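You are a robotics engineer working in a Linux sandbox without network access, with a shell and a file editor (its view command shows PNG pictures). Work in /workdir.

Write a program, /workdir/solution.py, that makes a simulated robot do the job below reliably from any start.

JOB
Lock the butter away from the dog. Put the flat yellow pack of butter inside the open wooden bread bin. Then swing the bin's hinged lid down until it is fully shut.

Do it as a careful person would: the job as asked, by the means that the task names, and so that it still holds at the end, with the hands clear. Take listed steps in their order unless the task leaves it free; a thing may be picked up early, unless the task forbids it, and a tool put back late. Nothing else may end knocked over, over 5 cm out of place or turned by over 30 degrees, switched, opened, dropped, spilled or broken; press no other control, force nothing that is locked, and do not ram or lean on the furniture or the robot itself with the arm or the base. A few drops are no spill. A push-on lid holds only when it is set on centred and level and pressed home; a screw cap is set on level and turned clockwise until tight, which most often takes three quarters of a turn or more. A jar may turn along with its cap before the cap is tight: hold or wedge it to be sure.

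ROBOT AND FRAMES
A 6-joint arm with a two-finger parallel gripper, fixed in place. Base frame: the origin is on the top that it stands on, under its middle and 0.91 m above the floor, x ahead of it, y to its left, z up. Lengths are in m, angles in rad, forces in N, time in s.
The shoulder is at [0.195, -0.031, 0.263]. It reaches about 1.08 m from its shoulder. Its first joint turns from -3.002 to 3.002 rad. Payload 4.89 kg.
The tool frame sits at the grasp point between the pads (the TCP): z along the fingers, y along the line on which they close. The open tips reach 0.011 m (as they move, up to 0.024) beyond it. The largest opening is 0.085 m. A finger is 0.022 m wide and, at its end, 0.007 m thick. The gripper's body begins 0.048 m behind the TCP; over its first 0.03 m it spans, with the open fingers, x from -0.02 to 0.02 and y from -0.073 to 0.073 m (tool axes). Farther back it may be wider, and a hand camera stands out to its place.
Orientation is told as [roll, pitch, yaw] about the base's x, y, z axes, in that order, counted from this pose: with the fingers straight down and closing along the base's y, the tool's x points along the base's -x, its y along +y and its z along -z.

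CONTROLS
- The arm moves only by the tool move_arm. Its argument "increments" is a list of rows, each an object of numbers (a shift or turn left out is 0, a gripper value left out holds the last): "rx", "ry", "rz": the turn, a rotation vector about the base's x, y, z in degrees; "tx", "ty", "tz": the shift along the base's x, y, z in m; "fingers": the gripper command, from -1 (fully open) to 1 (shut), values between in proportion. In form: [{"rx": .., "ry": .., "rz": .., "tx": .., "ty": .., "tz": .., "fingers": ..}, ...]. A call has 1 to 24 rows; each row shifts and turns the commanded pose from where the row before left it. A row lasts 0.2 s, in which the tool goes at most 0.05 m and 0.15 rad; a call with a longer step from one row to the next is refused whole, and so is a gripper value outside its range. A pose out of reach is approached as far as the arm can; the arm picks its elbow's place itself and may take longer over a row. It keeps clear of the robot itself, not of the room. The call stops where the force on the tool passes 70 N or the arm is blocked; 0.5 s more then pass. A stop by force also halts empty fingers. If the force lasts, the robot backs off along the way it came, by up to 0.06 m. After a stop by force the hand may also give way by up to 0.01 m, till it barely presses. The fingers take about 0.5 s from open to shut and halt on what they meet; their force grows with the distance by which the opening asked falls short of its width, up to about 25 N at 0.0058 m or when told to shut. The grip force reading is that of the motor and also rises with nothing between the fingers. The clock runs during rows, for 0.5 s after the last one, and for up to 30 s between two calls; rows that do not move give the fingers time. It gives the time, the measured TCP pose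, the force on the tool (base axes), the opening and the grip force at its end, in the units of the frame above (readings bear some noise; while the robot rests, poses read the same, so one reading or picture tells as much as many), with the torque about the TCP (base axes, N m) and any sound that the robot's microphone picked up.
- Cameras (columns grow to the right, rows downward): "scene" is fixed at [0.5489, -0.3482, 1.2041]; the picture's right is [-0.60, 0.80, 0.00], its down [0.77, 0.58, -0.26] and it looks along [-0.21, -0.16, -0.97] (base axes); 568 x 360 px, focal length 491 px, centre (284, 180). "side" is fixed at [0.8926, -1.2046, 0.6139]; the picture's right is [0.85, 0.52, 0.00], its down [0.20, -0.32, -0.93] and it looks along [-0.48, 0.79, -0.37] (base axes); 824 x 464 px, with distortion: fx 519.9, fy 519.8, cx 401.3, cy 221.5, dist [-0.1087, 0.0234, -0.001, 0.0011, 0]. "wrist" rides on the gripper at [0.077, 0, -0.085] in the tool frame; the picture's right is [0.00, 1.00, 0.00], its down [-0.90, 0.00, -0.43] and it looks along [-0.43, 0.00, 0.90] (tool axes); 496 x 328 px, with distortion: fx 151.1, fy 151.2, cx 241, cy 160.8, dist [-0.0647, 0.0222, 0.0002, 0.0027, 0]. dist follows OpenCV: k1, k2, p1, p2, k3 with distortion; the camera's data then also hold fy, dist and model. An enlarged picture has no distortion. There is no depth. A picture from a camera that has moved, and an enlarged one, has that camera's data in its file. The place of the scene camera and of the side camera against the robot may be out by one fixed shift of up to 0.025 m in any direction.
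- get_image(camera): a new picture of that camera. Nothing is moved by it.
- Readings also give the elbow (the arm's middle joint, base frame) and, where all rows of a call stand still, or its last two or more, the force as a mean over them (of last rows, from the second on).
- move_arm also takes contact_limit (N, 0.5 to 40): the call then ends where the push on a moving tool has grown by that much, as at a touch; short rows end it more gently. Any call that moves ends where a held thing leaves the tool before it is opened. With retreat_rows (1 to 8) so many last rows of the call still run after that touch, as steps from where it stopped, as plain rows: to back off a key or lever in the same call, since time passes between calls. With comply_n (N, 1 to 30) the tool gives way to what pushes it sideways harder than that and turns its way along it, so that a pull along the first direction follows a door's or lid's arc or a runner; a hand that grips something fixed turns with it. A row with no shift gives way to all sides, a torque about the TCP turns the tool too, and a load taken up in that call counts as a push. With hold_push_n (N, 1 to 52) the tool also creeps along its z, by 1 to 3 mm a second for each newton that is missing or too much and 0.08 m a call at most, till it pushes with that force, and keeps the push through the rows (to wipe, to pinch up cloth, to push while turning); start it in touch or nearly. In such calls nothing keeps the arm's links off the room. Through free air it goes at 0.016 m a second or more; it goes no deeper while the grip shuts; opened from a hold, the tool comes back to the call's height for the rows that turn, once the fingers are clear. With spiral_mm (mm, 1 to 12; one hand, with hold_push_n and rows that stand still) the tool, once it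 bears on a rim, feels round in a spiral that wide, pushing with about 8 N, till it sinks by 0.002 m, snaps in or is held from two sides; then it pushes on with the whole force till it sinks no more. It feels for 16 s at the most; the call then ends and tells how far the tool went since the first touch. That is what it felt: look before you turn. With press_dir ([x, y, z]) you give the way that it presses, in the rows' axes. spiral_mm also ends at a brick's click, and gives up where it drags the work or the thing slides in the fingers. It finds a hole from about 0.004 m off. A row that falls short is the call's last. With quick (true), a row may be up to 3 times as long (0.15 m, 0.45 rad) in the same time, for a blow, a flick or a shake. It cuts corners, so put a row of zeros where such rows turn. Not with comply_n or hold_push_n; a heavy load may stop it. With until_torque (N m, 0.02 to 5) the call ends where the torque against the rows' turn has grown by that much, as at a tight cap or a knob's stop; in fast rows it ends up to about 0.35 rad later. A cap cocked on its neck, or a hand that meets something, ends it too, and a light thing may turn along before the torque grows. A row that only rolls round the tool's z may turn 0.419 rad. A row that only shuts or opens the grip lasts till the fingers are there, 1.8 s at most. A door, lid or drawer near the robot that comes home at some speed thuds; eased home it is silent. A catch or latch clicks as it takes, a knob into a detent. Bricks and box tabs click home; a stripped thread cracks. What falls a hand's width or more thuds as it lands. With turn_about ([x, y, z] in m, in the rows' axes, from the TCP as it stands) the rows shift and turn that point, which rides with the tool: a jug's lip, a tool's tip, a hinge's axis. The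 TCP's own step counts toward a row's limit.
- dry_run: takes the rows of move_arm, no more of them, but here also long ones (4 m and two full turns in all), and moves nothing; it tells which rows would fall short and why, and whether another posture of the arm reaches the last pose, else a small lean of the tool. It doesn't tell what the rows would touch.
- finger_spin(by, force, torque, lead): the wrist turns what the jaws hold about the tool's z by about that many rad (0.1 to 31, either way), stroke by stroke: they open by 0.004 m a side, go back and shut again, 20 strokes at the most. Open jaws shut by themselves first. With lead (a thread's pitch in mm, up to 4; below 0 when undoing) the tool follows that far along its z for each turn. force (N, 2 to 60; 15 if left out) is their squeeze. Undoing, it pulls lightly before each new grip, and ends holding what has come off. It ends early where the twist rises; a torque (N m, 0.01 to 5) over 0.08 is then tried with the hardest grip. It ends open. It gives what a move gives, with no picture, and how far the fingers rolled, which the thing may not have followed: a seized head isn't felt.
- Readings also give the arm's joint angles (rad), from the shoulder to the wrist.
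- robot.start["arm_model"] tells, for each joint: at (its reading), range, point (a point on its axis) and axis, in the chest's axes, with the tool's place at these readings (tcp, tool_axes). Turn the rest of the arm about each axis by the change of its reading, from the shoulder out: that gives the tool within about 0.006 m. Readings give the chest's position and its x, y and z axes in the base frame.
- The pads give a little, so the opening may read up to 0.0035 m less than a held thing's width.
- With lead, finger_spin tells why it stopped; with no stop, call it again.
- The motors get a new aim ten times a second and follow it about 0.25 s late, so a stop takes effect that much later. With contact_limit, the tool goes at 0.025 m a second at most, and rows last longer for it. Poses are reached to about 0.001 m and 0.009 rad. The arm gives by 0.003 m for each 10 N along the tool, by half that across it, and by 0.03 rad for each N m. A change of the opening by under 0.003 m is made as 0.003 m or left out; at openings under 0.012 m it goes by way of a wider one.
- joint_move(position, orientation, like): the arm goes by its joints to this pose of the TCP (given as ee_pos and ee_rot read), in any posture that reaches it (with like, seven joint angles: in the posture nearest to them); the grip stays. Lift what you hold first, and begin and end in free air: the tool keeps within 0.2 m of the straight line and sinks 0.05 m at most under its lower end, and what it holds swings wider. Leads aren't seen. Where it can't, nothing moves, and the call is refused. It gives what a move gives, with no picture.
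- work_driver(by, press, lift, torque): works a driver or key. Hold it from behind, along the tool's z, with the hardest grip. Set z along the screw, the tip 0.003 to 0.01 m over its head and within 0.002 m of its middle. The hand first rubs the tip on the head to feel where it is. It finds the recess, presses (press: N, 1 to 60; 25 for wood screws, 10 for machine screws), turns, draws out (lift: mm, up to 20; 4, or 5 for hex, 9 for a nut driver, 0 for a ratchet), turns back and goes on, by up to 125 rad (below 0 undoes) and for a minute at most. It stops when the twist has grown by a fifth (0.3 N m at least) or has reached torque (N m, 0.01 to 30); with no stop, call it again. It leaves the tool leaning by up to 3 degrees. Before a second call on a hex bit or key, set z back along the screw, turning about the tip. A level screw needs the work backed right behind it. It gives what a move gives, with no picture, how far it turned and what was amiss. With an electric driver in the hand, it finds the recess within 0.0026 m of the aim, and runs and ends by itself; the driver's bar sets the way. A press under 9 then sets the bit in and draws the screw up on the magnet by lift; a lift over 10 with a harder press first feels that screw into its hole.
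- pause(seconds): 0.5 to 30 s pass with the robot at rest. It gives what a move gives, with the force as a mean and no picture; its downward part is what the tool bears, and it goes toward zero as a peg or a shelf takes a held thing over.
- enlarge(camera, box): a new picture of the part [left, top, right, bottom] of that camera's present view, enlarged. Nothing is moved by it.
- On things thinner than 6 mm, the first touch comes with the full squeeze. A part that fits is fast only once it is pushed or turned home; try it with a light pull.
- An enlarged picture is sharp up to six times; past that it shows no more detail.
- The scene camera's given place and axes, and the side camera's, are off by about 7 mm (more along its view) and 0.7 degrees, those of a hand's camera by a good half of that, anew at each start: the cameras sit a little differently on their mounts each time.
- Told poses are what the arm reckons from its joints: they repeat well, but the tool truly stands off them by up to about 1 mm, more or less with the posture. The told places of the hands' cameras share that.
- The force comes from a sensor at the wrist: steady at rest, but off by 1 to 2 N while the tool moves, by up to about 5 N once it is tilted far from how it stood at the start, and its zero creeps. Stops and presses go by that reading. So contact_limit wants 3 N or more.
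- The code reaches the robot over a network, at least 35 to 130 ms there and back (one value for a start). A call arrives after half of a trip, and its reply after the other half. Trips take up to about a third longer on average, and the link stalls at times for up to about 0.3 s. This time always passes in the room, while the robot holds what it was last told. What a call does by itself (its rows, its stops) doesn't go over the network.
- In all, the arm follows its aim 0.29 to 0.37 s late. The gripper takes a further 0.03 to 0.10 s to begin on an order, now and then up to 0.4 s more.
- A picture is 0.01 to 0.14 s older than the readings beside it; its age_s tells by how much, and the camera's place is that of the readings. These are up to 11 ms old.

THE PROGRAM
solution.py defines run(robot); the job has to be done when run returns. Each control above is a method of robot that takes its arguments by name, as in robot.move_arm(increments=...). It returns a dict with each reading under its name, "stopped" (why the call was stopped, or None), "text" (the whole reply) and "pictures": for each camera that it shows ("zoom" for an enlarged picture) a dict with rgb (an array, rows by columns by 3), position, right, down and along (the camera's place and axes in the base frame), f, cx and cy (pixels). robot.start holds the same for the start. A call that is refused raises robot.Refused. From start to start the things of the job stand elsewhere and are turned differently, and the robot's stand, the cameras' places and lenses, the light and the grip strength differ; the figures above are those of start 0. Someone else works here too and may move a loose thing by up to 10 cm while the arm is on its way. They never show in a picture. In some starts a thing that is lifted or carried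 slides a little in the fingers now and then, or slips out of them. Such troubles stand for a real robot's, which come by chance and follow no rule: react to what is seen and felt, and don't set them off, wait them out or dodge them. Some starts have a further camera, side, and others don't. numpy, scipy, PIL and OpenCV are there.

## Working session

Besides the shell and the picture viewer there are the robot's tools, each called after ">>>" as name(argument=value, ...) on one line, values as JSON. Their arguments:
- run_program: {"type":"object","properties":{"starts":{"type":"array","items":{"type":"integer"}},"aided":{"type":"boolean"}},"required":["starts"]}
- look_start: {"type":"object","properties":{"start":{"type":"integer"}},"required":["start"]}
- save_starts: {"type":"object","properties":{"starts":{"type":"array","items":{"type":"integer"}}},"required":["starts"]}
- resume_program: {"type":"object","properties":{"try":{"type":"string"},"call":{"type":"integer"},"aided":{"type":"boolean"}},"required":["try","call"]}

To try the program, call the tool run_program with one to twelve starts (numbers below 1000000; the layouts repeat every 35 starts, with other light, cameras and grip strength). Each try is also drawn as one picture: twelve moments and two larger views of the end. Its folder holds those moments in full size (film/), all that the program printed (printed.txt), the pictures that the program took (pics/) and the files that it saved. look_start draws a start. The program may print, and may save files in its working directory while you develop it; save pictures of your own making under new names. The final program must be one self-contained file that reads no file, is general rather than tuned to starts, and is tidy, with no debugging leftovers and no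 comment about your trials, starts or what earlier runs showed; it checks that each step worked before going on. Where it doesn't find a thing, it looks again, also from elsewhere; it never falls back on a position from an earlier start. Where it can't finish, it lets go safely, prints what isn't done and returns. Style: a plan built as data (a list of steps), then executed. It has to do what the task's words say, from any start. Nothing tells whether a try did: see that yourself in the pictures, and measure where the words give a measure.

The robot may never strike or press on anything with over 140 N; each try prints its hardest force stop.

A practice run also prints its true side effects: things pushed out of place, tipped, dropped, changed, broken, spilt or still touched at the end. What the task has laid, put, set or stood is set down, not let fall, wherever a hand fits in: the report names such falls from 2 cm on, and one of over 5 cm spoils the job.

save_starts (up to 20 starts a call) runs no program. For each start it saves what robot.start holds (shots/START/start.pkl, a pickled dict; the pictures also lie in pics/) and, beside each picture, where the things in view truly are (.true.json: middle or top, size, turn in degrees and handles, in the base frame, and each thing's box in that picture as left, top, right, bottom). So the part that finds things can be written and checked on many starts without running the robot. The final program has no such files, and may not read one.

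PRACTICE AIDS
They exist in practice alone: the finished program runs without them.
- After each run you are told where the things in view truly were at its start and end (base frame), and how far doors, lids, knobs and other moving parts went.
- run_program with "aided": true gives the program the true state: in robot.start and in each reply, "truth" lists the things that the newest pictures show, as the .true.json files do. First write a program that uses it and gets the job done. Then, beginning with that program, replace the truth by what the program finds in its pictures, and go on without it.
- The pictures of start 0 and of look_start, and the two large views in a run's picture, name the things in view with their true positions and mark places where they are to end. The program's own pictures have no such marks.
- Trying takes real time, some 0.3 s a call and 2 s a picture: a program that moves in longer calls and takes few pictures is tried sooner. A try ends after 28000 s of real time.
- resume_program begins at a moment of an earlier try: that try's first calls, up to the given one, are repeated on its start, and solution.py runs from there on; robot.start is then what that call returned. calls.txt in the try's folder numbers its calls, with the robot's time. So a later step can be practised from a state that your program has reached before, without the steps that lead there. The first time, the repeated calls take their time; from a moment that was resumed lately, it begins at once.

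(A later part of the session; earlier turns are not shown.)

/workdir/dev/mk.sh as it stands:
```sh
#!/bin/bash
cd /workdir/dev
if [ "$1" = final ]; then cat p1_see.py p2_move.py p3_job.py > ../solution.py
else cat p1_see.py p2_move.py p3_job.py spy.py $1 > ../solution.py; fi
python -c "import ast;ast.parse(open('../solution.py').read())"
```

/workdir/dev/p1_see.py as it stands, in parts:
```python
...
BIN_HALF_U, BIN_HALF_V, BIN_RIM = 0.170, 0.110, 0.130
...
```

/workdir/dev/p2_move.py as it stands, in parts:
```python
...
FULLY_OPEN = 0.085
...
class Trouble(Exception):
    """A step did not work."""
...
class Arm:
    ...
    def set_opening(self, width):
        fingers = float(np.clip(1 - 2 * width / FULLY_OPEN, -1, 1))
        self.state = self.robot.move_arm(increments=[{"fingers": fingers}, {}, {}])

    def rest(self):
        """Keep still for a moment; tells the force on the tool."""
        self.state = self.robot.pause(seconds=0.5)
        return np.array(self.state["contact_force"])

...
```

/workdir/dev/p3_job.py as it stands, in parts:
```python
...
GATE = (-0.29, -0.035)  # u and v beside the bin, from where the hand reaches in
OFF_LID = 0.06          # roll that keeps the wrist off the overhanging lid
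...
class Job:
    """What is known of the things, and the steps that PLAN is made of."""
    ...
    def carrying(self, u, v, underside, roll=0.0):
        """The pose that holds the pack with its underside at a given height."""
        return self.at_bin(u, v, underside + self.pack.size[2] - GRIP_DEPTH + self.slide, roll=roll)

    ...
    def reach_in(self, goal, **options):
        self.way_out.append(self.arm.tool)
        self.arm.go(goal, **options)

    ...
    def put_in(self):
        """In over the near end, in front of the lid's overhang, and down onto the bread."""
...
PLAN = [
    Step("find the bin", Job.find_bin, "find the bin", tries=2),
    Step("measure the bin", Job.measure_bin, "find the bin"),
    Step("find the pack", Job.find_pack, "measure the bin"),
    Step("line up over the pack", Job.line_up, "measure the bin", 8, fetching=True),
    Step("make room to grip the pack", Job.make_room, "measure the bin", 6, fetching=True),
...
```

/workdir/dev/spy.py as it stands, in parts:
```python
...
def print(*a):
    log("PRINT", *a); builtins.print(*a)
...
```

>>> run_program(starts=[4000,4001,4002,4003,4004,4005,4006,4007,4008,4009,4010,4011], aided=false)

```text
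start 4000: the program ran to its end; ended at 85 s after 46 calls; force stops 0; side effects: none; picture: runs/035_start4000/film.png
truly, at the start (base frame, m): salted butter box middle [0.378, -0.441, 0.023], turned -111.0 degrees; bread bin inside top [0.7, -0.643, 0.012], turned -45.0 degrees; bread bin lid middle [0.76, -0.583, 0.253], turned to 80.0 degrees (shut 0.0, open 88.0); extractor wall switch middle [0.461, 0.078, 0.174], turned to -9.0 degrees (shut -9.0, open 9.0); back door socket right switch middle [0.336, 0.202, 0.199], turned to -9.0 degrees (shut -9.0, open 9.0); back door socket left switch middle [0.323, 0.215, 0.199], turned to -9.0 degrees (shut -9.0, open 9.0)
truly, at the end (base frame, m): salted butter box middle [0.697, -0.635, 0.047], turned -45.0 degrees; bread bin lid middle [0.699, -0.644, 0.138], turned to -0.0 degrees (shut 0.0, open 88.0); spray trigger middle [0.721, -0.311, 0.213], turned to -0.0 degrees (shut 0.0, open 22.0); lavender stalk middle [0.803, -0.233, 0.314], turned -46.0 degrees; succulent tray middle [0.868, -0.324, 0.239], turned -45.0 degrees; red ribbon bow middle [0.749, -0.22, 0.235], turned -45.0 degrees; kitchen spray bottle middle [0.745, -0.334, 0.134], turned -45.0 degrees; bread bin middle [0.7, -0.643, 0.065], turned -45.0 degrees; slice of bread middle [0.647, -0.591, 0.019]; white brush pot middle [0.82, -0.212, 0.263], turned -45.0 degrees; plant food dropper bottle middle [0.948, -0.353, 0.265], turned -45.0 degrees; short lavender stalk middle [0.824, -0.194, 0.297], turned -45.0 degrees; black paint brush middle [0.837, -0.201, 0.301], turned -48.0 degrees; white ginger jar middle [0.912, -0.236, 0.293], turned -45.0 degrees; soap plunger middle [0.965, -0.548, 0.151], slid to -0.0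 (shut 0.0, open 0.014)
truly, parts that move: bread bin lid turns from 0 (shut) to 88 (open) degrees: 80 at the start, -0 to 80 on the way, -0 at the end; extractor wall switch turns from -9 (shut) to 9 (open) degrees: -9 at the start, -9 to -9 on the way, -9 at the end; back door socket right switch turns from -9 (shut) to 9 (open) degrees: -9 at the start, -9 to -9 on the way, -9 at the end; back door socket left switch turns from -9 (shut) to 9 (open) degrees: -9 at the start, -9 to -9 on the way, -9 at the end; spray trigger turns from 0 (shut) to 22 (open) degrees: -0 at the start, -0 to -0 on the way, -0 at the end; left cupboard right door turns from 0 (shut) to 100 (open) degrees: 0 at the start, 0 to 0 on the way, 0 at the end; soap plunger slides from 0 (shut) to 14 (open) mm: -0 at the start, -0 to -0 on the way, -0 at the end; window top drawer slides from 0 (shut) to 420 (open) mm: 0 at the start, 0 to 0 on the way, 0 at the end
Done: the butter is in the bread bin and the lid is shut.

start 4001: the program ran to its end; ended at 77 s after 42 calls; force stops 0; side effects: none; picture: runs/035_start4001/film.png
truly, at the start (base frame, m): salted butter box middle [0.26, -0.324, 0.023], turned -3.0 degrees; bread bin inside top [0.594, -0.608, 0.012], turned -45.0 degrees; bread bin lid middle [0.654, -0.548, 0.253], turned to 80.0 degrees (shut 0.0, open 88.0); lavender stalk middle [0.697, -0.198, 0.314], turned -46.0 degrees; short lavender stalk middle [0.718, -0.159, 0.297], turned -45.0 degrees; red ribbon bow middle [0.643, -0.185, 0.235], turned -45.0 degrees; black paint brush middle [0.731, -0.166, 0.301], turned -48.0 degrees; white brush pot middle [0.714, -0.177, 0.263], turned -45.0 degrees; spray trigger middle [0.615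, -0.275, 0.213], turned to -0.0 degrees (shut 0.0, open 22.0); extractor wall switch middle [0.355, 0.113, 0.174], turned to -9.0 degrees (shut -9.0, open 9.0); white ginger jar middle [0.806, -0.201, 0.293], turned -45.0 degrees; succulent tray middle [0.762, -0.288, 0.239], turned -45.0 degrees
truly, at the end (base frame, m): salted butter box middle [0.589, -0.601, 0.047], turned -45.0 degrees; bread bin inside top [0.594, -0.608, 0.012], turned -45.0 degrees; bread bin lid middle [0.593, -0.609, 0.138], turned to -0.0 degrees (shut 0.0, open 88.0); spray trigger middle [0.615, -0.275, 0.213], turned to -0.0 degrees (shut 0.0, open 22.0); lavender stalk middle [0.697, -0.198, 0.314], turned -46.0 degrees; succulent tray middle [0.762, -0.288, 0.239], turned -45.0 degrees; red ribbon bow middle [0.643, -0.185, 0.235], turned -45.0 degrees; kitchen spray bottle middle [0.639, -0.299, 0.134], turned -45.0 degrees; bread bin middle [0.594, -0.608, 0.065], turned -45.0 degrees; slice of bread middle [0.54, -0.556, 0.019]; white brush pot middle [0.714, -0.177, 0.263], turned -45.0 degrees; plant food dropper bottle middle [0.841, -0.318, 0.265], turned -45.0 degrees; short lavender stalk middle [0.718, -0.159, 0.297], turned -45.0 degrees; black paint brush middle [0.731, -0.166, 0.301], turned -48.0 degrees; white ginger jar middle [0.806, -0.201, 0.293], turned -45.0 degrees; soap plunger middle [0.859, -0.513, 0.151], slid to -0.0 (shut 0.0, open 0.014)
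truly, parts that move: bread bin lid turns from 0 (shut) to 88 (open) degrees: 80 at the start, -0 to 80 on the way, -0 at the end; spray trigger turns from 0 (shut) to 22 (open) degrees: -0 at the start, -0 to -0 on the way, -0 at the end; extractor wall switch turns from -9 (shut) to 9 (open) degrees: -9 at the start, -9 to -9 on the way, -9 at the end; soap plunger slides from 0 (shut) to 14 (open) mm: -0 at the start, -0 to -0 on the way, -0 at the end
Done: the butter is in the bread bin and the lid is shut.

start 4002: the program ran to its end; ended at 105 s after 71 calls; force stops 0; side effects: none; picture: runs/035_start4002/film.png
truly, at the start (base frame, m): salted butter box middle [0.421, -0.638, 0.023], turned 8.0 degrees; bread bin inside top [0.665, -0.608, 0.012], turned -45.0 degrees; bread bin lid middle [0.725, -0.548, 0.253], turned to 80.0 degrees (shut 0.0, open 88.0); lavender stalk middle [0.768, -0.197, 0.314], turned -46.0 degrees; red ribbon bow middle [0.714, -0.184, 0.235], turned -45.0 degrees; spray trigger middle [0.686, -0.275, 0.213], turned to -0.0 degrees (shut 0.0, open 22.0); short lavender stalk middle [0.788, -0.159, 0.297], turned -45.0 degrees; black paint brush middle [0.802, -0.166, 0.301], turned -48.0 degrees; extractor wall switch middle [0.425, 0.113, 0.174], turned to -9.0 degrees (shut -9.0, open 9.0); white brush pot middle [0.785, -0.176, 0.263], turned -45.0 degrees
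truly, at the end (base frame, m): salted butter box middle [0.656, -0.603, 0.047], turned -45.0 degrees; bread bin inside top [0.665, -0.608, 0.012], turned -45.0 degrees; bread bin lid middle [0.664, -0.609, 0.138], turned to -0.0 degrees (shut 0.0, open 88.0); spray trigger middle [0.686, -0.275, 0.213], turned to -0.0 degrees (shut 0.0, open 22.0); lavender stalk middle [0.768, -0.197, 0.314], turned -46.0 degrees; succulent tray middle [0.833, -0.288, 0.239], turned -45.0 degrees; red ribbon bow middle [0.714, -0.184, 0.235], turned -45.0 degrees; kitchen spray bottle middle [0.709, -0.299, 0.134], turned -45.0 degrees; bread bin middle [0.665, -0.608, 0.065], turned -45.0 degrees; slice of bread middle [0.611, -0.556, 0.018]; white brush pot middle [0.785, -0.176, 0.263], turned -45.0 degrees; plant food dropper bottle middle [0.912, -0.318, 0.265], turned -45.0 degrees; short lavender stalk middle [0.788, -0.159, 0.297], turned -45.0 degrees; black paint brush middle [0.802, -0.166, 0.301], turned -48.0 degrees; white ginger jar middle [0.877, -0.2, 0.293], turned -45.0 degrees
truly, parts that move: bread bin lid turns from 0 (shut) to 88 (open) degrees: 80 at the start, -0 to 80 on the way, -0 at the end; spray trigger turns from 0 (shut) to 22 (open) degrees: -0 at the start, -0 to -0 on the way, -0 at the end; extractor wall switch turns from -9 (shut) to 9 (open) degrees: -9 at the start, -9 to -9 on the way, -9 at the end; window top drawer slides from 0 (shut) to 420 (open) mm: 0 at the start, 0 to 0 on the way, 0 at the end; window second drawer slides from 0 (shut) to 420 (open) mm: 0 at the start, 0 to 0 on the way, 0 at the end; soap plunger slides from 0 (shut) to 14 (open) mm: -0 at the start, -0 to -0 on the way, -0 at the end
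Could not lay the pack into the bin: stopped in row 3: the held thing left the tool.
Done: the butter is in the bread bin and the lid is shut.

start 4003: the program ran to its end; ended at 83 s after 48 calls; force stops 0; side effects: none; picture: runs/035_start4003/film.png
truly, at the start (base frame, m): salted butter box middle [0.31, -0.639, 0.023], turned -60.0 degrees; bread bin inside top [0.629, -0.643, 0.012], turned -45.0 degrees; bread bin lid middle [0.689, -0.584, 0.253], turned to 80.0 degrees (shut 0.0, open 88.0)
truly, at the end (base frame, m): salted butter box middle [0.626, -0.635, 0.047], turned -45.0 degrees; bread bin inside top [0.629, -0.643, 0.012], turned -45.0 degrees; bread bin lid middle [0.628, -0.645, 0.138], turned to -0.0 degrees (shut 0.0, open 88.0); spray trigger middle [0.65, -0.311, 0.213], turned to -0.0 degrees (shut 0.0, open 22.0); lavender stalk middle [0.732, -0.233, 0.314], turned -46.0 degrees; succulent tray middle [0.798, -0.324, 0.239], turned -45.0 degrees; red ribbon bow middle [0.678, -0.22, 0.235], turned -45.0 degrees; kitchen spray bottle middle [0.674, -0.334, 0.134], turned -45.0 degrees; bread bin middle [0.629, -0.643, 0.065], turned -45.0 degrees; slice of bread middle [0.576, -0.591, 0.019]; plant food dropper bottle middle [0.877, -0.354, 0.265], turned -45.0 degrees; white brush pot middle [0.75, -0.212, 0.263], turned -45.0 degrees; short lavender stalk middle [0.753, -0.195, 0.297], turned -45.0 degrees; black paint brush middle [0.766, -0.201, 0.301], turned -48.0 degrees; white ginger jar middle [0.841, -0.236, 0.293], turned -45.0 degrees; soap plunger middle [0.894, -0.548, 0.151], slid to -0.0 (shut 0.0, open 0.014)
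truly, parts that move: bread bin lid turns from 0 (shut) to 88 (open) degrees: 80 at the start, -0 to 80 on the way, -0 at the end; spray trigger turns from 0 (shut) to 22 (open) degrees: -0 at the start, -0 to -0 on the way, -0 at the end; window top drawer slides from 0 (shut) to 420 (open) mm: 0 at the start, 0 to 0 on the way, 0 at the end; left cupboard right door turns from 0 (shut) to 100 (open) degrees: 0 at the start, 0 to 0 on the way, 0 at the end; soap plunger slides from 0 (shut) to 14 (open) mm: -0 at the start, -0 to -0 on the way, -0 at the end; window second drawer slides from 0 (shut) to 420 (open) mm: 0 at the start, 0 to 0 on the way, 0 at the end
Done: the butter is in the bread bin and the lid is shut.

start 4004: the program ran to its end; ended at 82 s after 46 calls; force stops 0; side effects: none; picture: runs/035_start4004/film.png
truly, at the start (base frame, m): salted butter box middle [0.247, -0.477, 0.023], turned 161.0 degrees; bread bin inside top [0.665, -0.679, 0.012], turned -45.0 degrees; bread bin lid middle [0.724, -0.619, 0.253], turned to 80.0 degrees (shut 0.0, open 88.0); lavender stalk middle [0.768, -0.268, 0.314], turned -46.0 degrees; red ribbon bow middle [0.713, -0.255, 0.235], turned -45.0 degrees; extractor wall switch middle [0.425, 0.042, 0.174], turned to -9.0 degrees (shut -9.0, open 9.0); short lavender stalk middle [0.788, -0.23, 0.297], turned -45.0 degrees; black paint brush middle [0.801, -0.237, 0.301], turned -48.0 degrees; spray trigger middle [0.686, -0.346, 0.213], turned to -0.0 degrees (shut 0.0, open 22.0); white brush pot middle [0.785, -0.247, 0.263], turned -45.0 degrees
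truly, at the end (base frame, m): salted butter box middle [0.664, -0.666, 0.047], turned 135.0 degrees; bread bin inside top [0.665, -0.679, 0.012], turned -45.0 degrees; bread bin lid middle [0.663, -0.68, 0.138], turned to -0.0 degrees (shut 0.0, open 88.0); spray trigger middle [0.686, -0.346, 0.213], turned to -0.0 degrees (shut 0.0, open 22.0); lavender stalk middle [0.768, -0.268, 0.314], turned -46.0 degrees; succulent tray middle [0.833, -0.359, 0.239], turned -45.0 degrees; red ribbon bow middle [0.713, -0.255, 0.235], turned -45.0 degrees; kitchen spray bottle middle [0.709, -0.37, 0.134], turned -45.0 degrees; bread bin middle [0.665, -0.679, 0.065], turned -45.0 degrees; slice of bread middle [0.611, -0.627, 0.019]; white brush pot middle [0.785, -0.247, 0.263], turned -45.0 degrees; plant food dropper bottle middle [0.912, -0.389, 0.265], turned -45.0 degrees; short lavender stalk middle [0.788, -0.23, 0.297], turned -45.0 degrees; black paint brush middle [0.801, -0.237, 0.301], turned -48.0 degrees; white ginger jar middle [0.877, -0.272, 0.293], turned -45.0 degrees; soap plunger middle [0.93, -0.584, 0.151], slid to -0.0 (shut 0.0, open 0.014)
truly, parts that move: bread bin lid turns from 0 (shut) to 88 (open) degrees: 80 at the start, -0 to 80 on the way, -0 at the end; extractor wall switch turns from -9 (shut) to 9 (open) degrees: -9 at the start, -9 to -9 on the way, -9 at the end; spray trigger turns from 0 (shut) to 22 (open) degrees: -0 at the start, -0 to -0 on the way, -0 at the end; soap plunger slides from 0 (shut) to 14 (open) mm: -0 at the start, -0 to -0 on the way, -0 at the end
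Done: the butter is in the bread bin and the lid is shut.

start 4005: the program ran to its end; ended at 83 s after 42 calls; force stops 0; side effects: none; picture: runs/035_start4005/film.png
truly, at the start (base frame, m): salted butter box middle [0.332, -0.462, 0.023], turned 24.0 degrees; bread bin inside top [0.665, -0.679, 0.012], turned -45.0 degrees; bread bin lid middle [0.725, -0.619, 0.253], turned to 80.0 degrees (shut 0.0, open 88.0)
truly, at the end (base frame, m): salted butter box middle [0.66, -0.671, 0.047], turned -45.0 degrees; bread bin inside top [0.665, -0.679, 0.012], turned -45.0 degrees; bread bin lid middle [0.664, -0.68, 0.138], turned to -0.0 degrees (shut 0.0, open 88.0); spray trigger middle [0.686, -0.346, 0.213], turned to -0.0 degrees (shut 0.0, open 22.0); lavender stalk middle [0.768, -0.268, 0.314], turned -46.0 degrees; succulent tray middle [0.833, -0.359, 0.239], turned -45.0 degrees; red ribbon bow middle [0.714, -0.255, 0.235], turned -45.0 degrees; kitchen spray bottle middle [0.709, -0.37, 0.134], turned -45.0 degrees; bread bin middle [0.665, -0.679, 0.065], turned -45.0 degrees; slice of bread middle [0.611, -0.626, 0.019]; plant food dropper bottle middle [0.912, -0.389, 0.265], turned -45.0 degrees; white brush pot middle [0.785, -0.247, 0.263], turned -45.0 degrees; short lavender stalk middle [0.788, -0.23, 0.297], turned -45.0 degrees; black paint brush middle [0.802, -0.236, 0.301], turned -48.0 degrees; white ginger jar middle [0.877, -0.271, 0.293], turned -45.0 degrees; soap plunger middle [0.93, -0.583, 0.151], slid to -0.0 (shut 0.0, open 0.014)
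truly, parts that move: bread bin lid turns from 0 (shut) to 88 (open) degrees: 80 at the start, -0 to 80 on the way, -0 at the end; spray trigger turns from 0 (shut) to 22 (open) degrees: -0 at the start, -0 to -0 on the way, -0 at the end; soap plunger slides from 0 (shut) to 14 (open) mm: -0 at the start, -0 to -0 on the way, -0 at the end; left cupboard right door turns from 0 (shut) to 100 (open) degrees: 0 at the start, 0 to 0 on the way, 0 at the end; window second drawer slides from 0 (shut) to 420 (open) mm: 0 at the start, 0 to 0 on the way, 0 at the end
Done: the butter is in the bread bin and the lid is shut.

start 4006: the program ran to its end; ended at 142 s after 93 calls; force stops 0; side effects: none; picture: runs/035_start4006/film.png
truly, at the start (base frame, m): salted butter box middle [0.318, -0.243, 0.023], turned 69.0 degrees; bread bin inside top [0.63, -0.643, 0.012], turned -45.0 degrees; bread bin lid middle [0.689, -0.583, 0.253], turned to 80.0 degrees (shut 0.0, open 88.0)
truly, at the end (base frame, m): salted butter box middle [0.618, -0.638, 0.047], turned 134.0 degrees; bread bin lid middle [0.628, -0.644, 0.138], turned to -0.0 degrees (shut 0.0, open 88.0); spray trigger middle [0.65, -0.311, 0.213], turned to -0.0 degrees (shut 0.0, open 22.0); lavender stalk middle [0.732, -0.233, 0.314], turned -46.0 degrees; succulent tray middle [0.798, -0.324, 0.239], turned -45.0 degrees; red ribbon bow middle [0.678, -0.22, 0.235], turned -45.0 degrees; kitchen spray bottle middle [0.674, -0.334, 0.134], turned -45.0 degrees; bread bin middle [0.63, -0.643, 0.065], turned -45.0 degrees; slice of bread middle [0.576, -0.591, 0.019]; white brush pot middle [0.75, -0.212, 0.263], turned -45.0 degrees; plant food dropper bottle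 middle [0.877, -0.353, 0.265], turned -45.0 degrees; short lavender stalk middle [0.753, -0.194, 0.297], turned -45.0 degrees; black paint brush middle [0.766, -0.201, 0.301], turned -48.0 degrees; white ginger jar middle [0.842, -0.236, 0.293], turned -45.0 degrees
truly, parts that move: bread bin lid turns from 0 (shut) to 88 (open) degrees: 80 at the start, -0 to 80 on the way, -0 at the end; spray trigger turns from 0 (shut) to 22 (open) degrees: -0 at the start, -0 to -0 on the way, -0 at the end; extractor wall switch turns from -9 (shut) to 9 (open) degrees: -9 at the start, -9 to -9 on the way, -9 at the end; soap plunger slides from 0 (shut) to 14 (open) mm: -0 at the start, -0 to -0 on the way, -0 at the end; window top drawer slides from 0 (shut) to 420 (open) mm: 0 at the start, 0 to 0 on the way, 0 at the end
Could not lift the pack: stopped in row 4: the held thing left the tool.
Could not lift the pack: the pack has slid too far out of the fingers.
Could not free the hand: stopped in row 9: the held thing left the tool.
Could not lift the pack: stopped in row 4: the held thing left the tool.
Done: the butter is in the bread bin and the lid is shut.

start 4007: the program ran to its end; ended at 79 s after 48 calls; force stops 0; side effects: none; picture: runs/035_start4007/film.png
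truly, at the start (base frame, m): salted butter box middle [0.41, -0.518, 0.023], turned -59.0 degrees; bread bin inside top [0.665, -0.679, 0.012], turned -45.0 degrees; bread bin lid middle [0.725, -0.619, 0.253], turned to 80.0 degrees (shut 0.0, open 88.0)
truly, at the end (base frame, m): salted butter box middle [0.661, -0.669, 0.047], turned -46.0 degrees; bread bin inside top [0.665, -0.679, 0.012], turned -45.0 degrees; bread bin lid middle [0.664, -0.68, 0.138], turned to -0.0 degrees (shut 0.0, open 88.0); spray trigger middle [0.686, -0.346, 0.213], turned to -0.0 degrees (shut 0.0, open 22.0); lavender stalk middle [0.768, -0.268, 0.314], turned -46.0 degrees; succulent tray middle [0.833, -0.359, 0.239], turned -45.0 degrees; red ribbon bow middle [0.714, -0.255, 0.235], turned -45.0 degrees; kitchen spray bottle middle [0.709, -0.37, 0.134], turned -45.0 degrees; bread bin middle [0.665, -0.679, 0.065], turned -45.0 degrees; slice of bread middle [0.611, -0.626, 0.019]; plant food dropper bottle middle [0.912, -0.389, 0.265], turned -45.0 degrees; white brush pot middle [0.785, -0.247, 0.263], turned -45.0 degrees; short lavender stalk middle [0.788, -0.23, 0.297], turned -45.0 degrees; black paint brush middle [0.802, -0.236, 0.301], turned -48.0 degrees; white ginger jar middle [0.877, -0.271, 0.293], turned -45.0 degrees; soap plunger middle [0.93, -0.583, 0.151], slid to -0.0 (shut 0.0, open 0.014)
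truly, parts that move: bread bin lid turns from 0 (shut) to 88 (open) degrees: 80 at the start, -0 to 80 on the way, -0 at the end; soap plunger slides from 0 (shut) to 14 (open) mm: -0 at the start, -0 to -0 on the way, -0 at the end; spray trigger turns from 0 (shut) to 22 (open) degrees: -0 at the start, -0 to -0 on the way, -0 at the end
Done: the butter is in the bread bin and the lid is shut.

start 4008: the program ran to its end; ended at 80 s after 48 calls; force stops 0; side effects: none; picture: runs/035_start4008/film.png
truly, at the start (base frame, m): salted butter box middle [0.409, -0.388, 0.023], turned 132.0 degrees; bread bin inside top [0.665, -0.679, 0.012], turned -45.0 degrees; bread bin lid middle [0.724, -0.619, 0.253], turned to 80.0 degrees (shut 0.0, open 88.0)
truly, at the end (base frame, m): salted butter box middle [0.663, -0.668, 0.047], turned 136.0 degrees; bread bin inside top [0.665, -0.679, 0.012], turned -45.0 degrees; bread bin lid middle [0.663, -0.68, 0.138], turned to -0.0 degrees (shut 0.0, open 88.0); spray trigger middle [0.686, -0.346, 0.213], turned to -0.0 degrees (shut 0.0, open 22.0); lavender stalk middle [0.768, -0.268, 0.314], turned -46.0 degrees; succulent tray middle [0.833, -0.359, 0.239], turned -45.0 degrees; red ribbon bow middle [0.713, -0.255, 0.235], turned -45.0 degrees; kitchen spray bottle middle [0.709, -0.37, 0.134], turned -45.0 degrees; bread bin middle [0.665, -0.679, 0.065], turned -45.0 degrees; slice of bread middle [0.611, -0.627, 0.019]; white brush pot middle [0.785, -0.247, 0.263], turned -45.0 degrees; plant food dropper bottle middle [0.912, -0.389, 0.265], turned -45.0 degrees; short lavender stalk middle [0.788, -0.23, 0.297], turned -45.0 degrees; black paint brush middle [0.801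, -0.237, 0.301], turned -48.0 degrees; white ginger jar middle [0.877, -0.272, 0.293], turned -45.0 degrees; soap plunger middle [0.93, -0.584, 0.151], slid to -0.0 (shut 0.0, open 0.014)
truly, parts that move: bread bin lid turns from 0 (shut) to 88 (open) degrees: 80 at the start, -0 to 80 on the way, -0 at the end; spray trigger turns from 0 (shut) to 22 (open) degrees: -0 at the start, -0 to -0 on the way, -0 at the end; soap plunger slides from 0 (shut) to 14 (open) mm: -0 at the start, -0 to -0 on the way, -0 at the end; extractor wall switch turns from -9 (shut) to 9 (open) degrees: -9 at the start, -9 to -9 on the way, -9 at the end
Done: the butter is in the bread bin and the lid is shut.

start 4009: the program ran to its end; ended at 115 s after 78 calls; force stops 0; side effects: none; picture: runs/035_start4009/film.png
truly, at the start (base frame, m): salted butter box middle [0.369, -0.561, 0.023], turned 133.0 degrees; bread bin inside top [0.665, -0.679, 0.012], turned -45.0 degrees; bread bin lid middle [0.724, -0.619, 0.253], turned to 80.0 degrees (shut 0.0, open 88.0)
truly, at the end (base frame, m): salted butter box middle [0.659, -0.671, 0.047], turned 135.0 degrees; bread bin lid middle [0.663, -0.68, 0.138], turned to -0.0 degrees (shut 0.0, open 88.0); spray trigger middle [0.686, -0.346, 0.213], turned to -0.0 degrees (shut 0.0, open 22.0); lavender stalk middle [0.768, -0.268, 0.314], turned -46.0 degrees; succulent tray middle [0.833, -0.359, 0.239], turned -45.0 degrees; red ribbon bow middle [0.713, -0.255, 0.235], turned -45.0 degrees; kitchen spray bottle middle [0.709, -0.37, 0.134], turned -45.0 degrees; bread bin middle [0.665, -0.679, 0.065], turned -45.0 degrees; plant food dropper bottle middle [0.912, -0.389, 0.265],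 turned -45.0 degrees; white brush pot middle [0.785, -0.247, 0.263], turned -45.0 degrees; short lavender stalk middle [0.788, -0.23, 0.297], turned -45.0 degrees; black paint brush middle [0.801, -0.237, 0.301], turned -48.0 degrees; white ginger jar middle [0.877, -0.272, 0.293], turned -45.0 degrees; soap plunger middle [0.93, -0.584, 0.151], slid to -0.0 (shut 0.0, open 0.014); slice of bread middle [0.707, -0.722, 0.019]
truly, parts that move: bread bin lid turns from 0 (shut) to 88 (open) degrees: 80 at the start, -0 to 80 on the way, -0 at the end; spray trigger turns from 0 (shut) to 22 (open) degrees: -0 at the start, -0 to -0 on the way, -0 at the end; soap plunger slides from 0 (shut) to 14 (open) mm: -0 at the start, -0 to -0 on the way, -0 at the end; window top drawer slides from 0 (shut) to 420 (open) mm: 0 at the start, 0 to 0 on the way, 0 at the end; left cupboard right door turns from 0 (shut) to 100 (open) degrees: 0 at the start, 0 to 0 on the way, 0 at the end; window second drawer slides from 0 (shut) to 420 (open) mm: 0 at the start, 0 to 0 on the way, 0 at the end
Could not lift the pack: stopped in row 4: the held thing left the tool.
Could not carry the pack to the bin: stopped in row 7: the held thing left the tool.
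Done: the butter is in the bread bin and the lid is shut.

start 4010: the program ran to its end; ended at 126 s after 82 calls; force stops 0; side effects: none; picture: runs/035_start4010/film.png
truly, at the start (base frame, m): salted butter box middle [0.388, -0.028, 0.023], turned -173.0 degrees; bread bin inside top [0.95, 0.04, 0.012], turned 0.0 degrees; bread bin lid middle [0.95, 0.125, 0.253], turned to 80.0 degrees (shut 0.0, open 88.0)
truly, at the end (base frame, m): salted butter box middle [0.939, 0.04, 0.047], turned 180.0 degrees; bread bin lid middle [0.95, 0.038, 0.138], turned to -0.0 degrees (shut 0.0, open 88.0); spray trigger middle [0.73, 0.29, 0.213], turned to -0.0 degrees (shut 0.0, open 22.0); lavender stalk middle [0.732, 0.403, 0.314], turned -1.0 degrees; succulent tray middle [0.843, 0.385, 0.239], turned 0.0 degrees; red ribbon bow middle [0.685, 0.374, 0.235], turned 0.0 degrees; kitchen spray bottle middle [0.763, 0.29, 0.134], turned 0.0 degrees; bread bin middle [0.95, 0.04, 0.065], turned 0.0 degrees; slice of bread middle [0.875, 0.039, 0.019]; white brush pot middle [0.73, 0.43, 0.263], turned 0.0 degrees; plant food dropper bottle middle [0.92, 0.42, 0.265], turned 0.0 degrees; short lavender stalk middle [0.72, 0.445, 0.297], turned 0.0 degrees; black paint brush middle [0.734, 0.449, 0.301], turned -3.0 degrees; white ginger jar middle [0.812, 0.478, 0.293], turned 0.0 degrees; soap plunger middle [1.07, 0.295, 0.151], slid to -0.0 (shut 0.0, open 0.014)
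truly, parts that move: bread bin lid turns from 0 (shut) to 88 (open) degrees: 80 at the start, -0 to 80 on the way, -0 at the end; spray trigger turns from 0 (shut) to 22 (open) degrees: -0 at the start, -0 to -0 on the way, -0 at the end; soap plunger slides from 0 (shut) to 14 (open) mm: -0 at the start, -0 to -0 on the way, -0 at the end; extractor wall switch turns from -9 (shut) to 9 (open) degrees: -9 at the start, -9 to -9 on the way, -9 at the end; window top drawer slides from 0 (shut) to 420 (open) mm: 0 at the start, 0 to 0 on the way, 0 at the end
Could not carry the pack to the bin: stopped in row 5: the held thing left the tool.
Could not carry the pack to the bin: stopped in row 12: the held thing left the tool.
Done: the butter is in the bread bin and the lid is shut.

start 4011: the program ran to its end; ended at 77 s after 42 calls; force stops 0; side effects: none; picture: runs/035_start4011/film.png
truly, at the start (base frame, m): salted butter box middle [0.603, 0.028, 0.023], turned 152.0 degrees; bread bin inside top [0.85, 0.14, 0.012], turned 0.0 degrees; bread bin lid middle [0.85, 0.225, 0.253], turned to 80.0 degrees (shut 0.0, open 88.0)
truly, at the end (base frame, m): salted butter box middle [0.834, 0.142, 0.047], turned -180.0 degrees; bread bin inside top [0.85, 0.14, 0.012], turned 0.0 degrees; bread bin lid middle [0.85, 0.138, 0.138], turned to -0.0 degrees (shut 0.0, open 88.0); spray trigger middle [0.63, 0.39, 0.213], turned to -0.0 degrees (shut 0.0, open 22.0); lavender stalk middle [0.632, 0.503, 0.314], turned -1.0 degrees; succulent tray middle [0.743, 0.485, 0.239], turned 0.0 degrees; red ribbon bow middle [0.585, 0.474, 0.235], turned 0.0 degrees; kitchen spray bottle middle [0.663, 0.39, 0.134], turned 0.0 degrees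; bread bin middle [0.85, 0.14, 0.065], turned 0.0 degrees; slice of bread middle [0.775, 0.139, 0.019]; white brush pot middle [0.63, 0.53, 0.263], turned 0.0 degrees; plant food dropper bottle middle [0.82, 0.52, 0.265], turned 0.0 degrees; short lavender stalk middle [0.62, 0.545, 0.297], turned 0.0 degrees; black paint brush middle [0.634, 0.549, 0.301], turned -3.0 degrees; white ginger jar middle [0.712, 0.578, 0.293], turned 0.0 degrees
truly, parts that move: bread bin lid turns from 0 (shut) to 88 (open) degrees: 80 at the start, -0 to 80 on the way, -0 at the end; spray trigger turns from 0 (shut) to 22 (open) degrees: -0 at the start, -0 to -0 on the way, -0 at the end; soap plunger slides from 0 (shut) to 14 (open) mm: -0 at the start, -0 to -0 on the way, -0 at the end
Done: the butter is in the bread bin and the lid is shut.
```

View /workdir/runs/035_start4002/film.png

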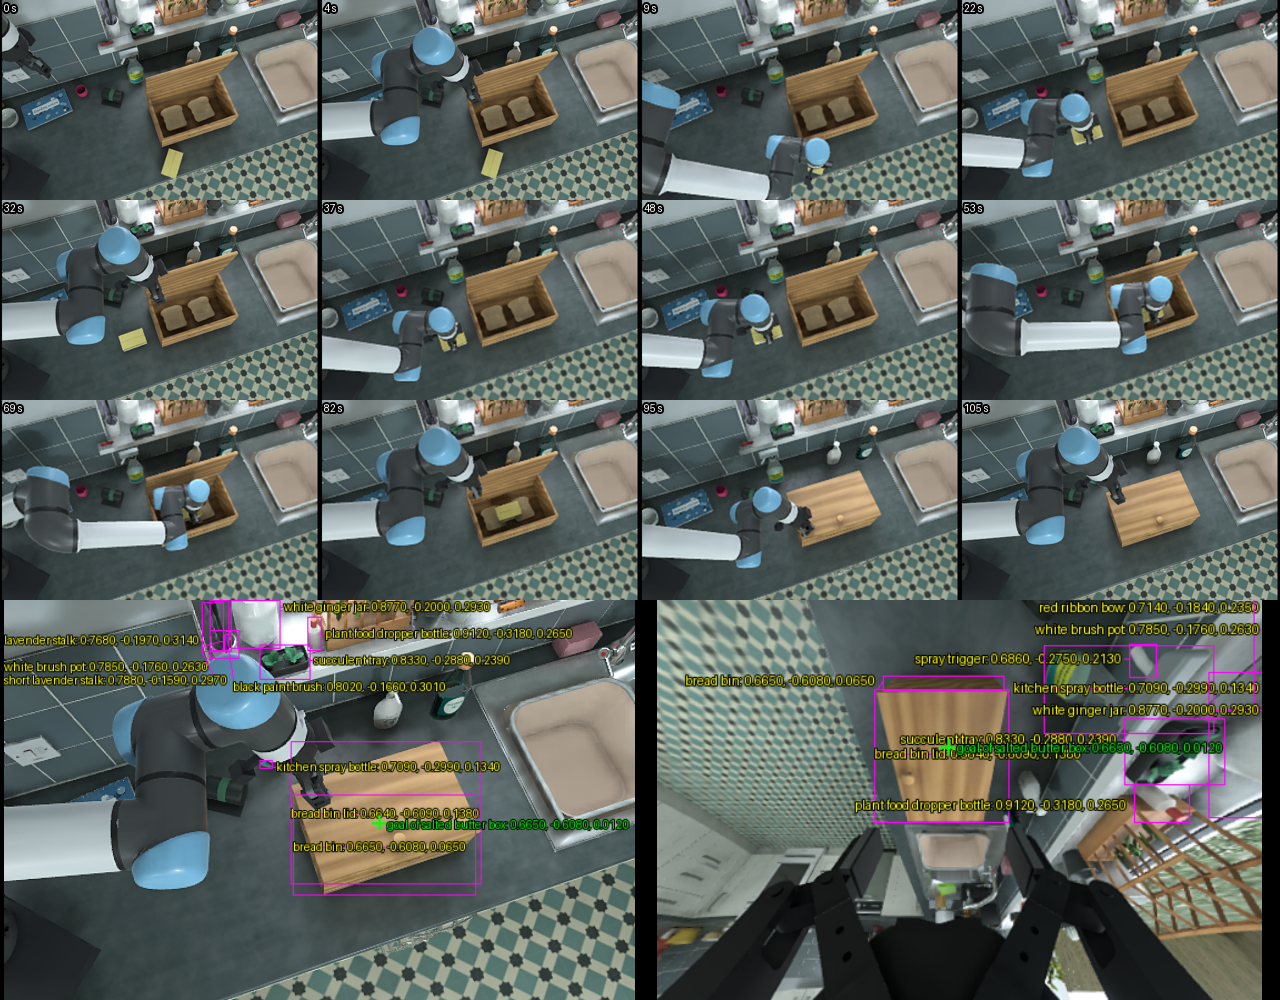

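```bash
cd /workdir/runs/035_start4002; ls pics/*wrist.png | tr '\n' ' '; echo; sed -n '18,45p' calls.txt | tr '\n' ';'
```

```text
pics/000_wrist.png pics/003_wrist.png pics/006_wrist.png pics/010_wrist.png pics/013_wrist.png pics/020_wrist.png pics/022_wrist.png pics/025_wrist.png pics/033_wrist.png pics/036_wrist.png pics/040_wrist.png pics/043_wrist.png pics/050_wrist.png pics/052_wrist.png pics/055_wrist.png pics/057_wrist.png pics/072_wrist.png pics/074_wrist.png pics/085_wrist.png 
18 17.2 s get_image;19 18.7 s move_arm;20 18.8 s get_image;21 22.5 s move_arm;22 22.6 s get_image;23 23.7 s move_arm;24 25.2 s move_arm;25 26.2 s pause;26 27.3 s move_arm;27 29.0 s move_arm;28 31.3 s move_arm;29 31.4 s get_image;30 31.6 s get_image;31 33.5 s move_arm;32 33.6 s get_image;33 33.7 s dry_run;34 36.6 s move_arm;35 36.7 s get_image;36 36.8 s dry_run;37 38.1 s move_arm;38 38.1 s get_image;39 38.3 s dry_run;40 38.3 s dry_run;41 39.6 s move_arm;42 43.1 s move_arm;43 44.6 s move_arm;44 44.6 s get_image;45 46.2 s move_arm;
```

```bash
cd /workdir/dev && cat > x_rim.py <<'E'

import random
_once = []
def _drop_once(job):
    if not _once:
        _once.append(1); u = random.SystemRandom().uniform(-0.205, -0.145); print("drop at", round(u, 3))
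        job.reach_in(job.carrying(u, GATE[1], BIN_RIM + 0.03, OFF_LID * (u + 0.29) / 0.25), speed=0.15)
        job.arm.set_opening(FULLY_OPEN); job.arm.rest(); raise Trouble("forced")
    Job.put_in(job)
for _s in PLAN:
    if _s.action is Job.put_in: _s.action = _drop_once
E
./mk.sh x_rim.py
```

```text
(no output)
```

>>> run_program(starts=[55,90,83,52,40,2000], aided=true)

```text
start 55: the program ran to its end; ended at 96 s after 70 calls; force stops 0; side effects: none; picture: runs/036_start55/film.png
truly, at the start (base frame, m): salted butter box middle [0.388, -0.028, 0.023], turned -173.0 degrees; bread bin inside top [0.95, 0.04, 0.012], turned 0.0 degrees; bread bin lid middle [0.95, 0.125, 0.253], turned to 80.0 degrees (shut 0.0, open 88.0)
truly, at the end (base frame, m): salted butter box middle [0.788, 0.005, 0.153], turned 180.0 degrees; bread bin inside top [0.95, 0.039, 0.012], turned 0.0 degrees; bread bin lid middle [0.95, 0.044, 0.18], turned to 21.9 degrees (shut 0.0, open 88.0); bread bin middle [0.95, 0.039, 0.065], turned 0.0 degrees; slice of bread middle [0.875, 0.038, 0.019]; spray trigger middle [0.73, 0.29, 0.213], turned to -0.0 degrees (shut 0.0, open 22.0); slice of bread middle [1.01, 0.039, 0.019]; kitchen spray bottle middle [0.763, 0.29, 0.134], turned 0.0 degrees; succulent tray middle [0.843, 0.385, 0.239], turned 0.0 degrees; lavender stalk middle [0.732, 0.403, 0.314], turned -1.0 degrees; red ribbon bow middle [0.685, 0.374, 0.235], turned 0.0 degrees; soap plunger middle [1.07, 0.295, 0.151], slid to -0.0 (shut 0.0, open 0.014)
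truly, parts that move: bread bin lid turns from 0 (shut) to 88 (open) degrees: 80 at the start, 21.9 to 80 on the way, 21.9 at the end; spray trigger turns from 0 (shut) to 22 (open) degrees: -0 at the start, -0 to -0 on the way, -0 at the end; soap plunger slides from 0 (shut) to 14 (open) mm: -0 at the start, -0 to -0 on the way, -0 at the end; extractor wall switch turns from -9 (shut) to 9 (open) degrees: -9 at the start, -9 to -9 on the way, -9 at the end
drop at -0.161
Could not lay the pack into the bin: forced.
Could not swing the lid down: stopped in row 11: the force on the tool changed by as much as was asked.
Could not swing the lid down: stopped in row 1: the force on the tool changed by as much as was asked.
Could not swing the lid down: stopped in row 1: the force on the tool changed by as much as was asked.
Not done: the butter is in the bread bin, but the lid is not seen to be shut.

start 90: the program ran to its end; ended at 180 s after 137 calls; force stops 0; side effects: none; picture: runs/036_start90/film.png
truly, at the start (base frame, m): salted butter box middle [0.388, -0.028, 0.023], turned -173.0 degrees; bread bin inside top [0.95, 0.04, 0.012], turned 0.0 degrees; bread bin lid middle [0.95, 0.125, 0.253], turned to 80.0 degrees (shut 0.0, open 88.0)
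truly, at the end (base frame, m): salted butter box middle [0.938, 0.038, 0.047], turned 0.0 degrees; bread bin inside top [0.95, 0.04, 0.012], turned 0.0 degrees; bread bin lid middle [0.95, 0.038, 0.138], turned to -0.0 degrees (shut 0.0, open 88.0); spray trigger middle [0.73, 0.29, 0.213], turned to -0.0 degrees (shut 0.0, open 22.0); lavender stalk middle [0.732, 0.403, 0.314], turned -1.0 degrees; succulent tray middle [0.843, 0.385, 0.239], turned 0.0 degrees; red ribbon bow middle [0.685, 0.374, 0.235], turned 0.0 degrees; kitchen spray bottle middle [0.763, 0.29, 0.134], turned 0.0 degrees; bread bin middle [0.95, 0.04, 0.065], turned 0.0 degrees; slice of bread middle [0.875, 0.039, 0.019]; white brush pot middle [0.73, 0.43, 0.263], turned 0.0 degrees; plant food dropper bottle middle [0.92, 0.42, 0.265], turned 0.0 degrees; short lavender stalk middle [0.72, 0.445, 0.297], turned 0.0 degrees; black paint brush middle [0.734, 0.449, 0.301], turned -3.0 degrees; white ginger jar middle [0.812, 0.478, 0.293], turned 0.0 degrees
truly, parts that move: bread bin lid turns from 0 (shut) to 88 (open) degrees: 80 at the start, -0 to 80 on the way, -0 at the end; spray trigger turns from 0 (shut) to 22 (open) degrees: -0 at the start, -0 to -0 on the way, -0 at the end; extractor wall switch turns from -9 (shut) to 9 (open) degrees: -9 at the start, -9 to -9 on the way, -9 at the end; soap plunger slides from 0 (shut) to 14 (open) mm: -0 at the start, -0 to -0 on the way, -0 at the end
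drop at -0.2
Could not lay the pack into the bin: forced.
Could not find the pack: the pack of butter is nowhere to be seen.
Could not find the pack: the pack of butter is nowhere to be seen.
Could not make room to grip the pack: the arm fell short of its goal.
Done: the butter is in the bread bin and the lid is shut.

start 83: the program ran to its end; ended at 189 s after 184 calls; force stops 0; side effects: none; picture: runs/036_start83/film.png
truly, at the start (base frame, m): salted butter box middle [0.31, -0.639, 0.023], turned -60.0 degrees; bread bin inside top [0.63, -0.643, 0.012], turned -45.0 degrees; bread bin lid middle [0.689, -0.583, 0.253], turned to 80.0 degrees (shut 0.0, open 88.0); lavender stalk middle [0.732, -0.233, 0.314], turned -46.0 degrees; red ribbon bow middle [0.678, -0.22, 0.235], turned -45.0 degrees; short lavender stalk middle [0.753, -0.194, 0.297], turned -45.0 degrees; black paint brush middle [0.766, -0.201, 0.301], turned -48.0 degrees; spray trigger middle [0.65, -0.311, 0.213], turned to -0.0 degrees (shut 0.0, open 22.0); white brush pot middle [0.75, -0.212, 0.263], turned -45.0 degrees
truly, at the end (base frame, m): salted butter box middle [0.451, -0.542, 0.055], turned 41.0 degrees; bread bin inside top [0.63, -0.643, 0.012], turned -45.0 degrees; bread bin lid middle [0.689, -0.583, 0.253], turned to 80.0 degrees (shut 0.0, open 88.0); slice of bread middle [0.576, -0.591, 0.019]; bread bin middle [0.63, -0.643, 0.065], turned -45.0 degrees; spray trigger middle [0.65, -0.311, 0.213], turned to -0.0 degrees (shut 0.0, open 22.0); kitchen spray bottle middle [0.674, -0.334, 0.134], turned -45.0 degrees; bin liner roll middle [0.534, -0.285, 0.028], turned -77.0 degrees; slice of bread middle [0.672, -0.686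, 0.019]; red ribbon bow middle [0.678, -0.22, 0.235], turned -45.0 degrees; lavender stalk middle [0.732, -0.233, 0.314], turned -46.0 degrees; succulent tray middle [0.798, -0.324, 0.239], turned -45.0 degrees; white brush pot middle [0.75, -0.212, 0.263], turned -45.0 degrees
truly, parts that move: bread bin lid turns from 0 (shut) to 88 (open) degrees: 80 at the start, 80 to 80 on the way, 80 at the end; spray trigger turns from 0 (shut) to 22 (open) degrees: -0 at the start, -0 to -0 on the way, -0 at the end; window top drawer slides from 0 (shut) to 420 (open) mm: 0 at the start, 0 to 0 on the way, 0 at the end; soap plunger slides from 0 (shut) to 14 (open) mm: -0 at the start, -0 to -0 on the way, -0 at the end
Could not carry the pack to the bin: stopped in row 10: the held thing left the tool.
drop at -0.185
Could not lay the pack into the bin: stopped in row 4: the held thing left the tool.
Could not line up over the pack: the hand cannot get at the pack.
Could not line up over the pack: the hand cannot get at the pack.
Could not line up over the pack: the hand cannot get at the pack.
Could not line up over the pack: the hand cannot get at the pack.
Could not line up over the pack: the hand cannot get at the pack.
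Could not line up over the pack: the hand cannot get at the pack.
Could not line up over the pack: the hand cannot get at the pack.
Could not line up over the pack: the hand cannot get at the pack.
Not done: the butter is not in the bread bin, and the lid is not shut.

start 52: the program ran to its end; ended at 94 s after 91 calls; force stops 0; side effects: none; picture: runs/036_start52/film.png
truly, at the start (base frame, m): salted butter box middle [0.41, -0.518, 0.023], turned -59.0 degrees; bread bin inside top [0.665, -0.679, 0.012], turned -45.0 degrees; bread bin lid middle [0.725, -0.619, 0.253], turned to 80.0 degrees (shut 0.0, open 88.0)
truly, at the end (base frame, m): salted butter box middle [0.549, -0.611, 0.076], turned -28.0 degrees; bread bin inside top [0.665, -0.679, 0.012], turned -45.0 degrees; bread bin lid middle [0.725, -0.619, 0.253], turned to 79.9 degrees (shut 0.0, open 88.0); spray trigger middle [0.686, -0.346, 0.213], turned to -0.0 degrees (shut 0.0, open 22.0); bread bin middle [0.665, -0.679, 0.065], turned -45.0 degrees; slice of bread middle [0.612, -0.627, 0.018]; lavender stalk middle [0.768, -0.268, 0.314], turned -46.0 degrees; succulent tray middle [0.833, -0.359, 0.239], turned -45.0 degrees; kitchen spray bottle middle [0.709, -0.37, 0.134], turned -45.0 degrees; slice of bread middle [0.707, -0.722, 0.019]
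truly, parts that move: bread bin lid turns from 0 (shut) to 88 (open) degrees: 80 at the start, 79.9 to 80 on the way, 79.9 at the end; spray trigger turns from 0 (shut) to 22 (open) degrees: -0 at the start, -0 to -0 on the way, -0 at the end; window top drawer slides from 0 (shut) to 420 (open) mm: 0 at the start, 0 to 0 on the way, 0 at the end; soap plunger slides from 0 (shut) to 14 (open) mm: -0 at the start, -0 to -0 on the way, -0 at the end
drop at -0.155
Could not lay the pack into the bin: forced.
Could not find the pack: the pack of butter is nowhere to be seen.
Could not find the pack: the pack of butter is nowhere to be seen.
Could not find the pack: the pack of butter is nowhere to be seen.
Not done: the butter is not in the bread bin, and the lid is not shut.

start 40: the program ran to its end; ended at 107 s after 99 calls; force stops 0; side effects: none; picture: runs/036_start40/film.png
truly, at the start (base frame, m): salted butter box middle [0.223, -0.511, 0.023], turned -177.0 degrees; bread bin inside top [0.63, -0.643, 0.012], turned -45.0 degrees; bread bin lid middle [0.689, -0.583, 0.253], turned to 80.0 degrees (shut 0.0, open 88.0)
truly, at the end (base frame, m): salted butter box middle [0.505, -0.585, 0.074], turned -179.0 degrees; bread bin inside top [0.63, -0.643, 0.012], turned -45.0 degrees; bread bin lid middle [0.689, -0.583, 0.253], turned to 79.9 degrees (shut 0.0, open 88.0); spray trigger middle [0.65, -0.311, 0.213], turned to -0.0 degrees (shut 0.0, open 22.0); bread bin middle [0.63, -0.643, 0.065], turned -45.0 degrees; slice of bread middle [0.576, -0.591, 0.018]; lavender stalk middle [0.732, -0.233, 0.314], turned -46.0 degrees; succulent tray middle [0.798, -0.324, 0.239], turned -45.0 degrees; kitchen spray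 bottle middle [0.674, -0.334, 0.134], turned -45.0 degrees; slice of bread middle [0.672, -0.686, 0.019]
truly, parts that move: bread bin lid turns from 0 (shut) to 88 (open) degrees: 80 at the start, 79.9 to 80 on the way, 79.9 at the end; spray trigger turns from 0 (shut) to 22 (open) degrees: -0 at the start, -0 to -0 on the way, -0 at the end; soap plunger slides from 0 (shut) to 14 (open) mm: -0 at the start, -0 to -0 on the way, -0 at the end; left cupboard right door turns from 0 (shut) to 100 (open) degrees: 0 at the start, 0 to 0 on the way, 0 at the end; window top drawer slides from 0 (shut) to 420 (open) mm: 0 at the start, 0 to 0 on the way, 0 at the end
drop at -0.152
Could not lay the pack into the bin: forced.
Could not find the pack: the pack of butter is nowhere to be seen.
Could not find the pack: the pack of butter is nowhere to be seen.
Could not find the pack: the pack of butter is nowhere to be seen.
Not done: the butter is not in the bread bin, and the lid is not shut.

start 2000: the program ran to its end; ended at 112 s after 72 calls; force stops 0; side effects: none; picture: runs/036_start2000/film.png
truly, at the start (base frame, m): salted butter box middle [0.223, -0.511, 0.023], turned -177.0 degrees; bread bin inside top [0.629, -0.643, 0.012], turned -45.0 degrees; bread bin lid middle [0.689, -0.584, 0.253], turned to 80.0 degrees (shut 0.0, open 88.0)
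truly, at the end (base frame, m): salted butter box middle [0.623, -0.634, 0.047], turned -45.0 degrees; bread bin inside top [0.629, -0.643, 0.012], turned -45.0 degrees; bread bin lid middle [0.628, -0.645, 0.138], turned to -0.0 degrees (shut 0.0, open 88.0); spray trigger middle [0.65, -0.311, 0.213], turned to -0.0 degrees (shut 0.0, open 22.0); lavender stalk middle [0.732, -0.233, 0.314], turned -46.0 degrees; succulent tray middle [0.798, -0.324, 0.239], turned -45.0 degrees; red ribbon bow middle [0.678, -0.22, 0.235], turned -45.0 degrees; kitchen spray bottle middle [0.674, -0.334, 0.134], turned -45.0 degrees; bread bin middle [0.629, -0.643, 0.065], turned -45.0 degrees; slice of bread middle [0.576, -0.591, 0.019]; plant food dropper bottle middle [0.877, -0.354, 0.265], turned -45.0 degrees; white brush pot middle [0.75, -0.212, 0.263], turned -45.0 degrees; short lavender stalk middle [0.753, -0.195, 0.297], turned -45.0 degrees; black paint brush middle [0.766, -0.201, 0.301], turned -48.0 degrees; white ginger jar middle [0.841, -0.236, 0.293], turned -45.0 degrees; soap plunger middle [0.894, -0.548, 0.151], slid to -0.0 (shut 0.0, open 0.014)
truly, parts that move: bread bin lid turns from 0 (shut) to 88 (open) degrees: 80 at the start, -0 to 80 on the way, -0 at the end; spray trigger turns from 0 (shut) to 22 (open) degrees: -0 at the start, -0 to -0 on the way, -0 at the end; left cupboard right door turns from 0 (shut) to 100 (open) degrees: 0 at the start, 0 to 0 on the way, 0 at the end; soap plunger slides from 0 (shut) to 14 (open) mm: -0 at the start, -0 to -0 on the way, -0 at the end; window top drawer slides from 0 (shut) to 420 (open) mm: 0 at the start, 0 to 0 on the way, 0 at the end; window second drawer slides from 0 (shut) to 420 (open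) mm: 0 at the start, 0 to 0 on the way, 0 at the end
drop at -0.183
Could not lay the pack into the bin: forced.
Done: the butter is in the bread bin and the lid is shut.
```

```bash
cd /workdir && cp dev/old/final_v3.py solution.py && md5sum solution.py
```

```text
0d74483158aa60d0ba913d4952560179  solution.py
```

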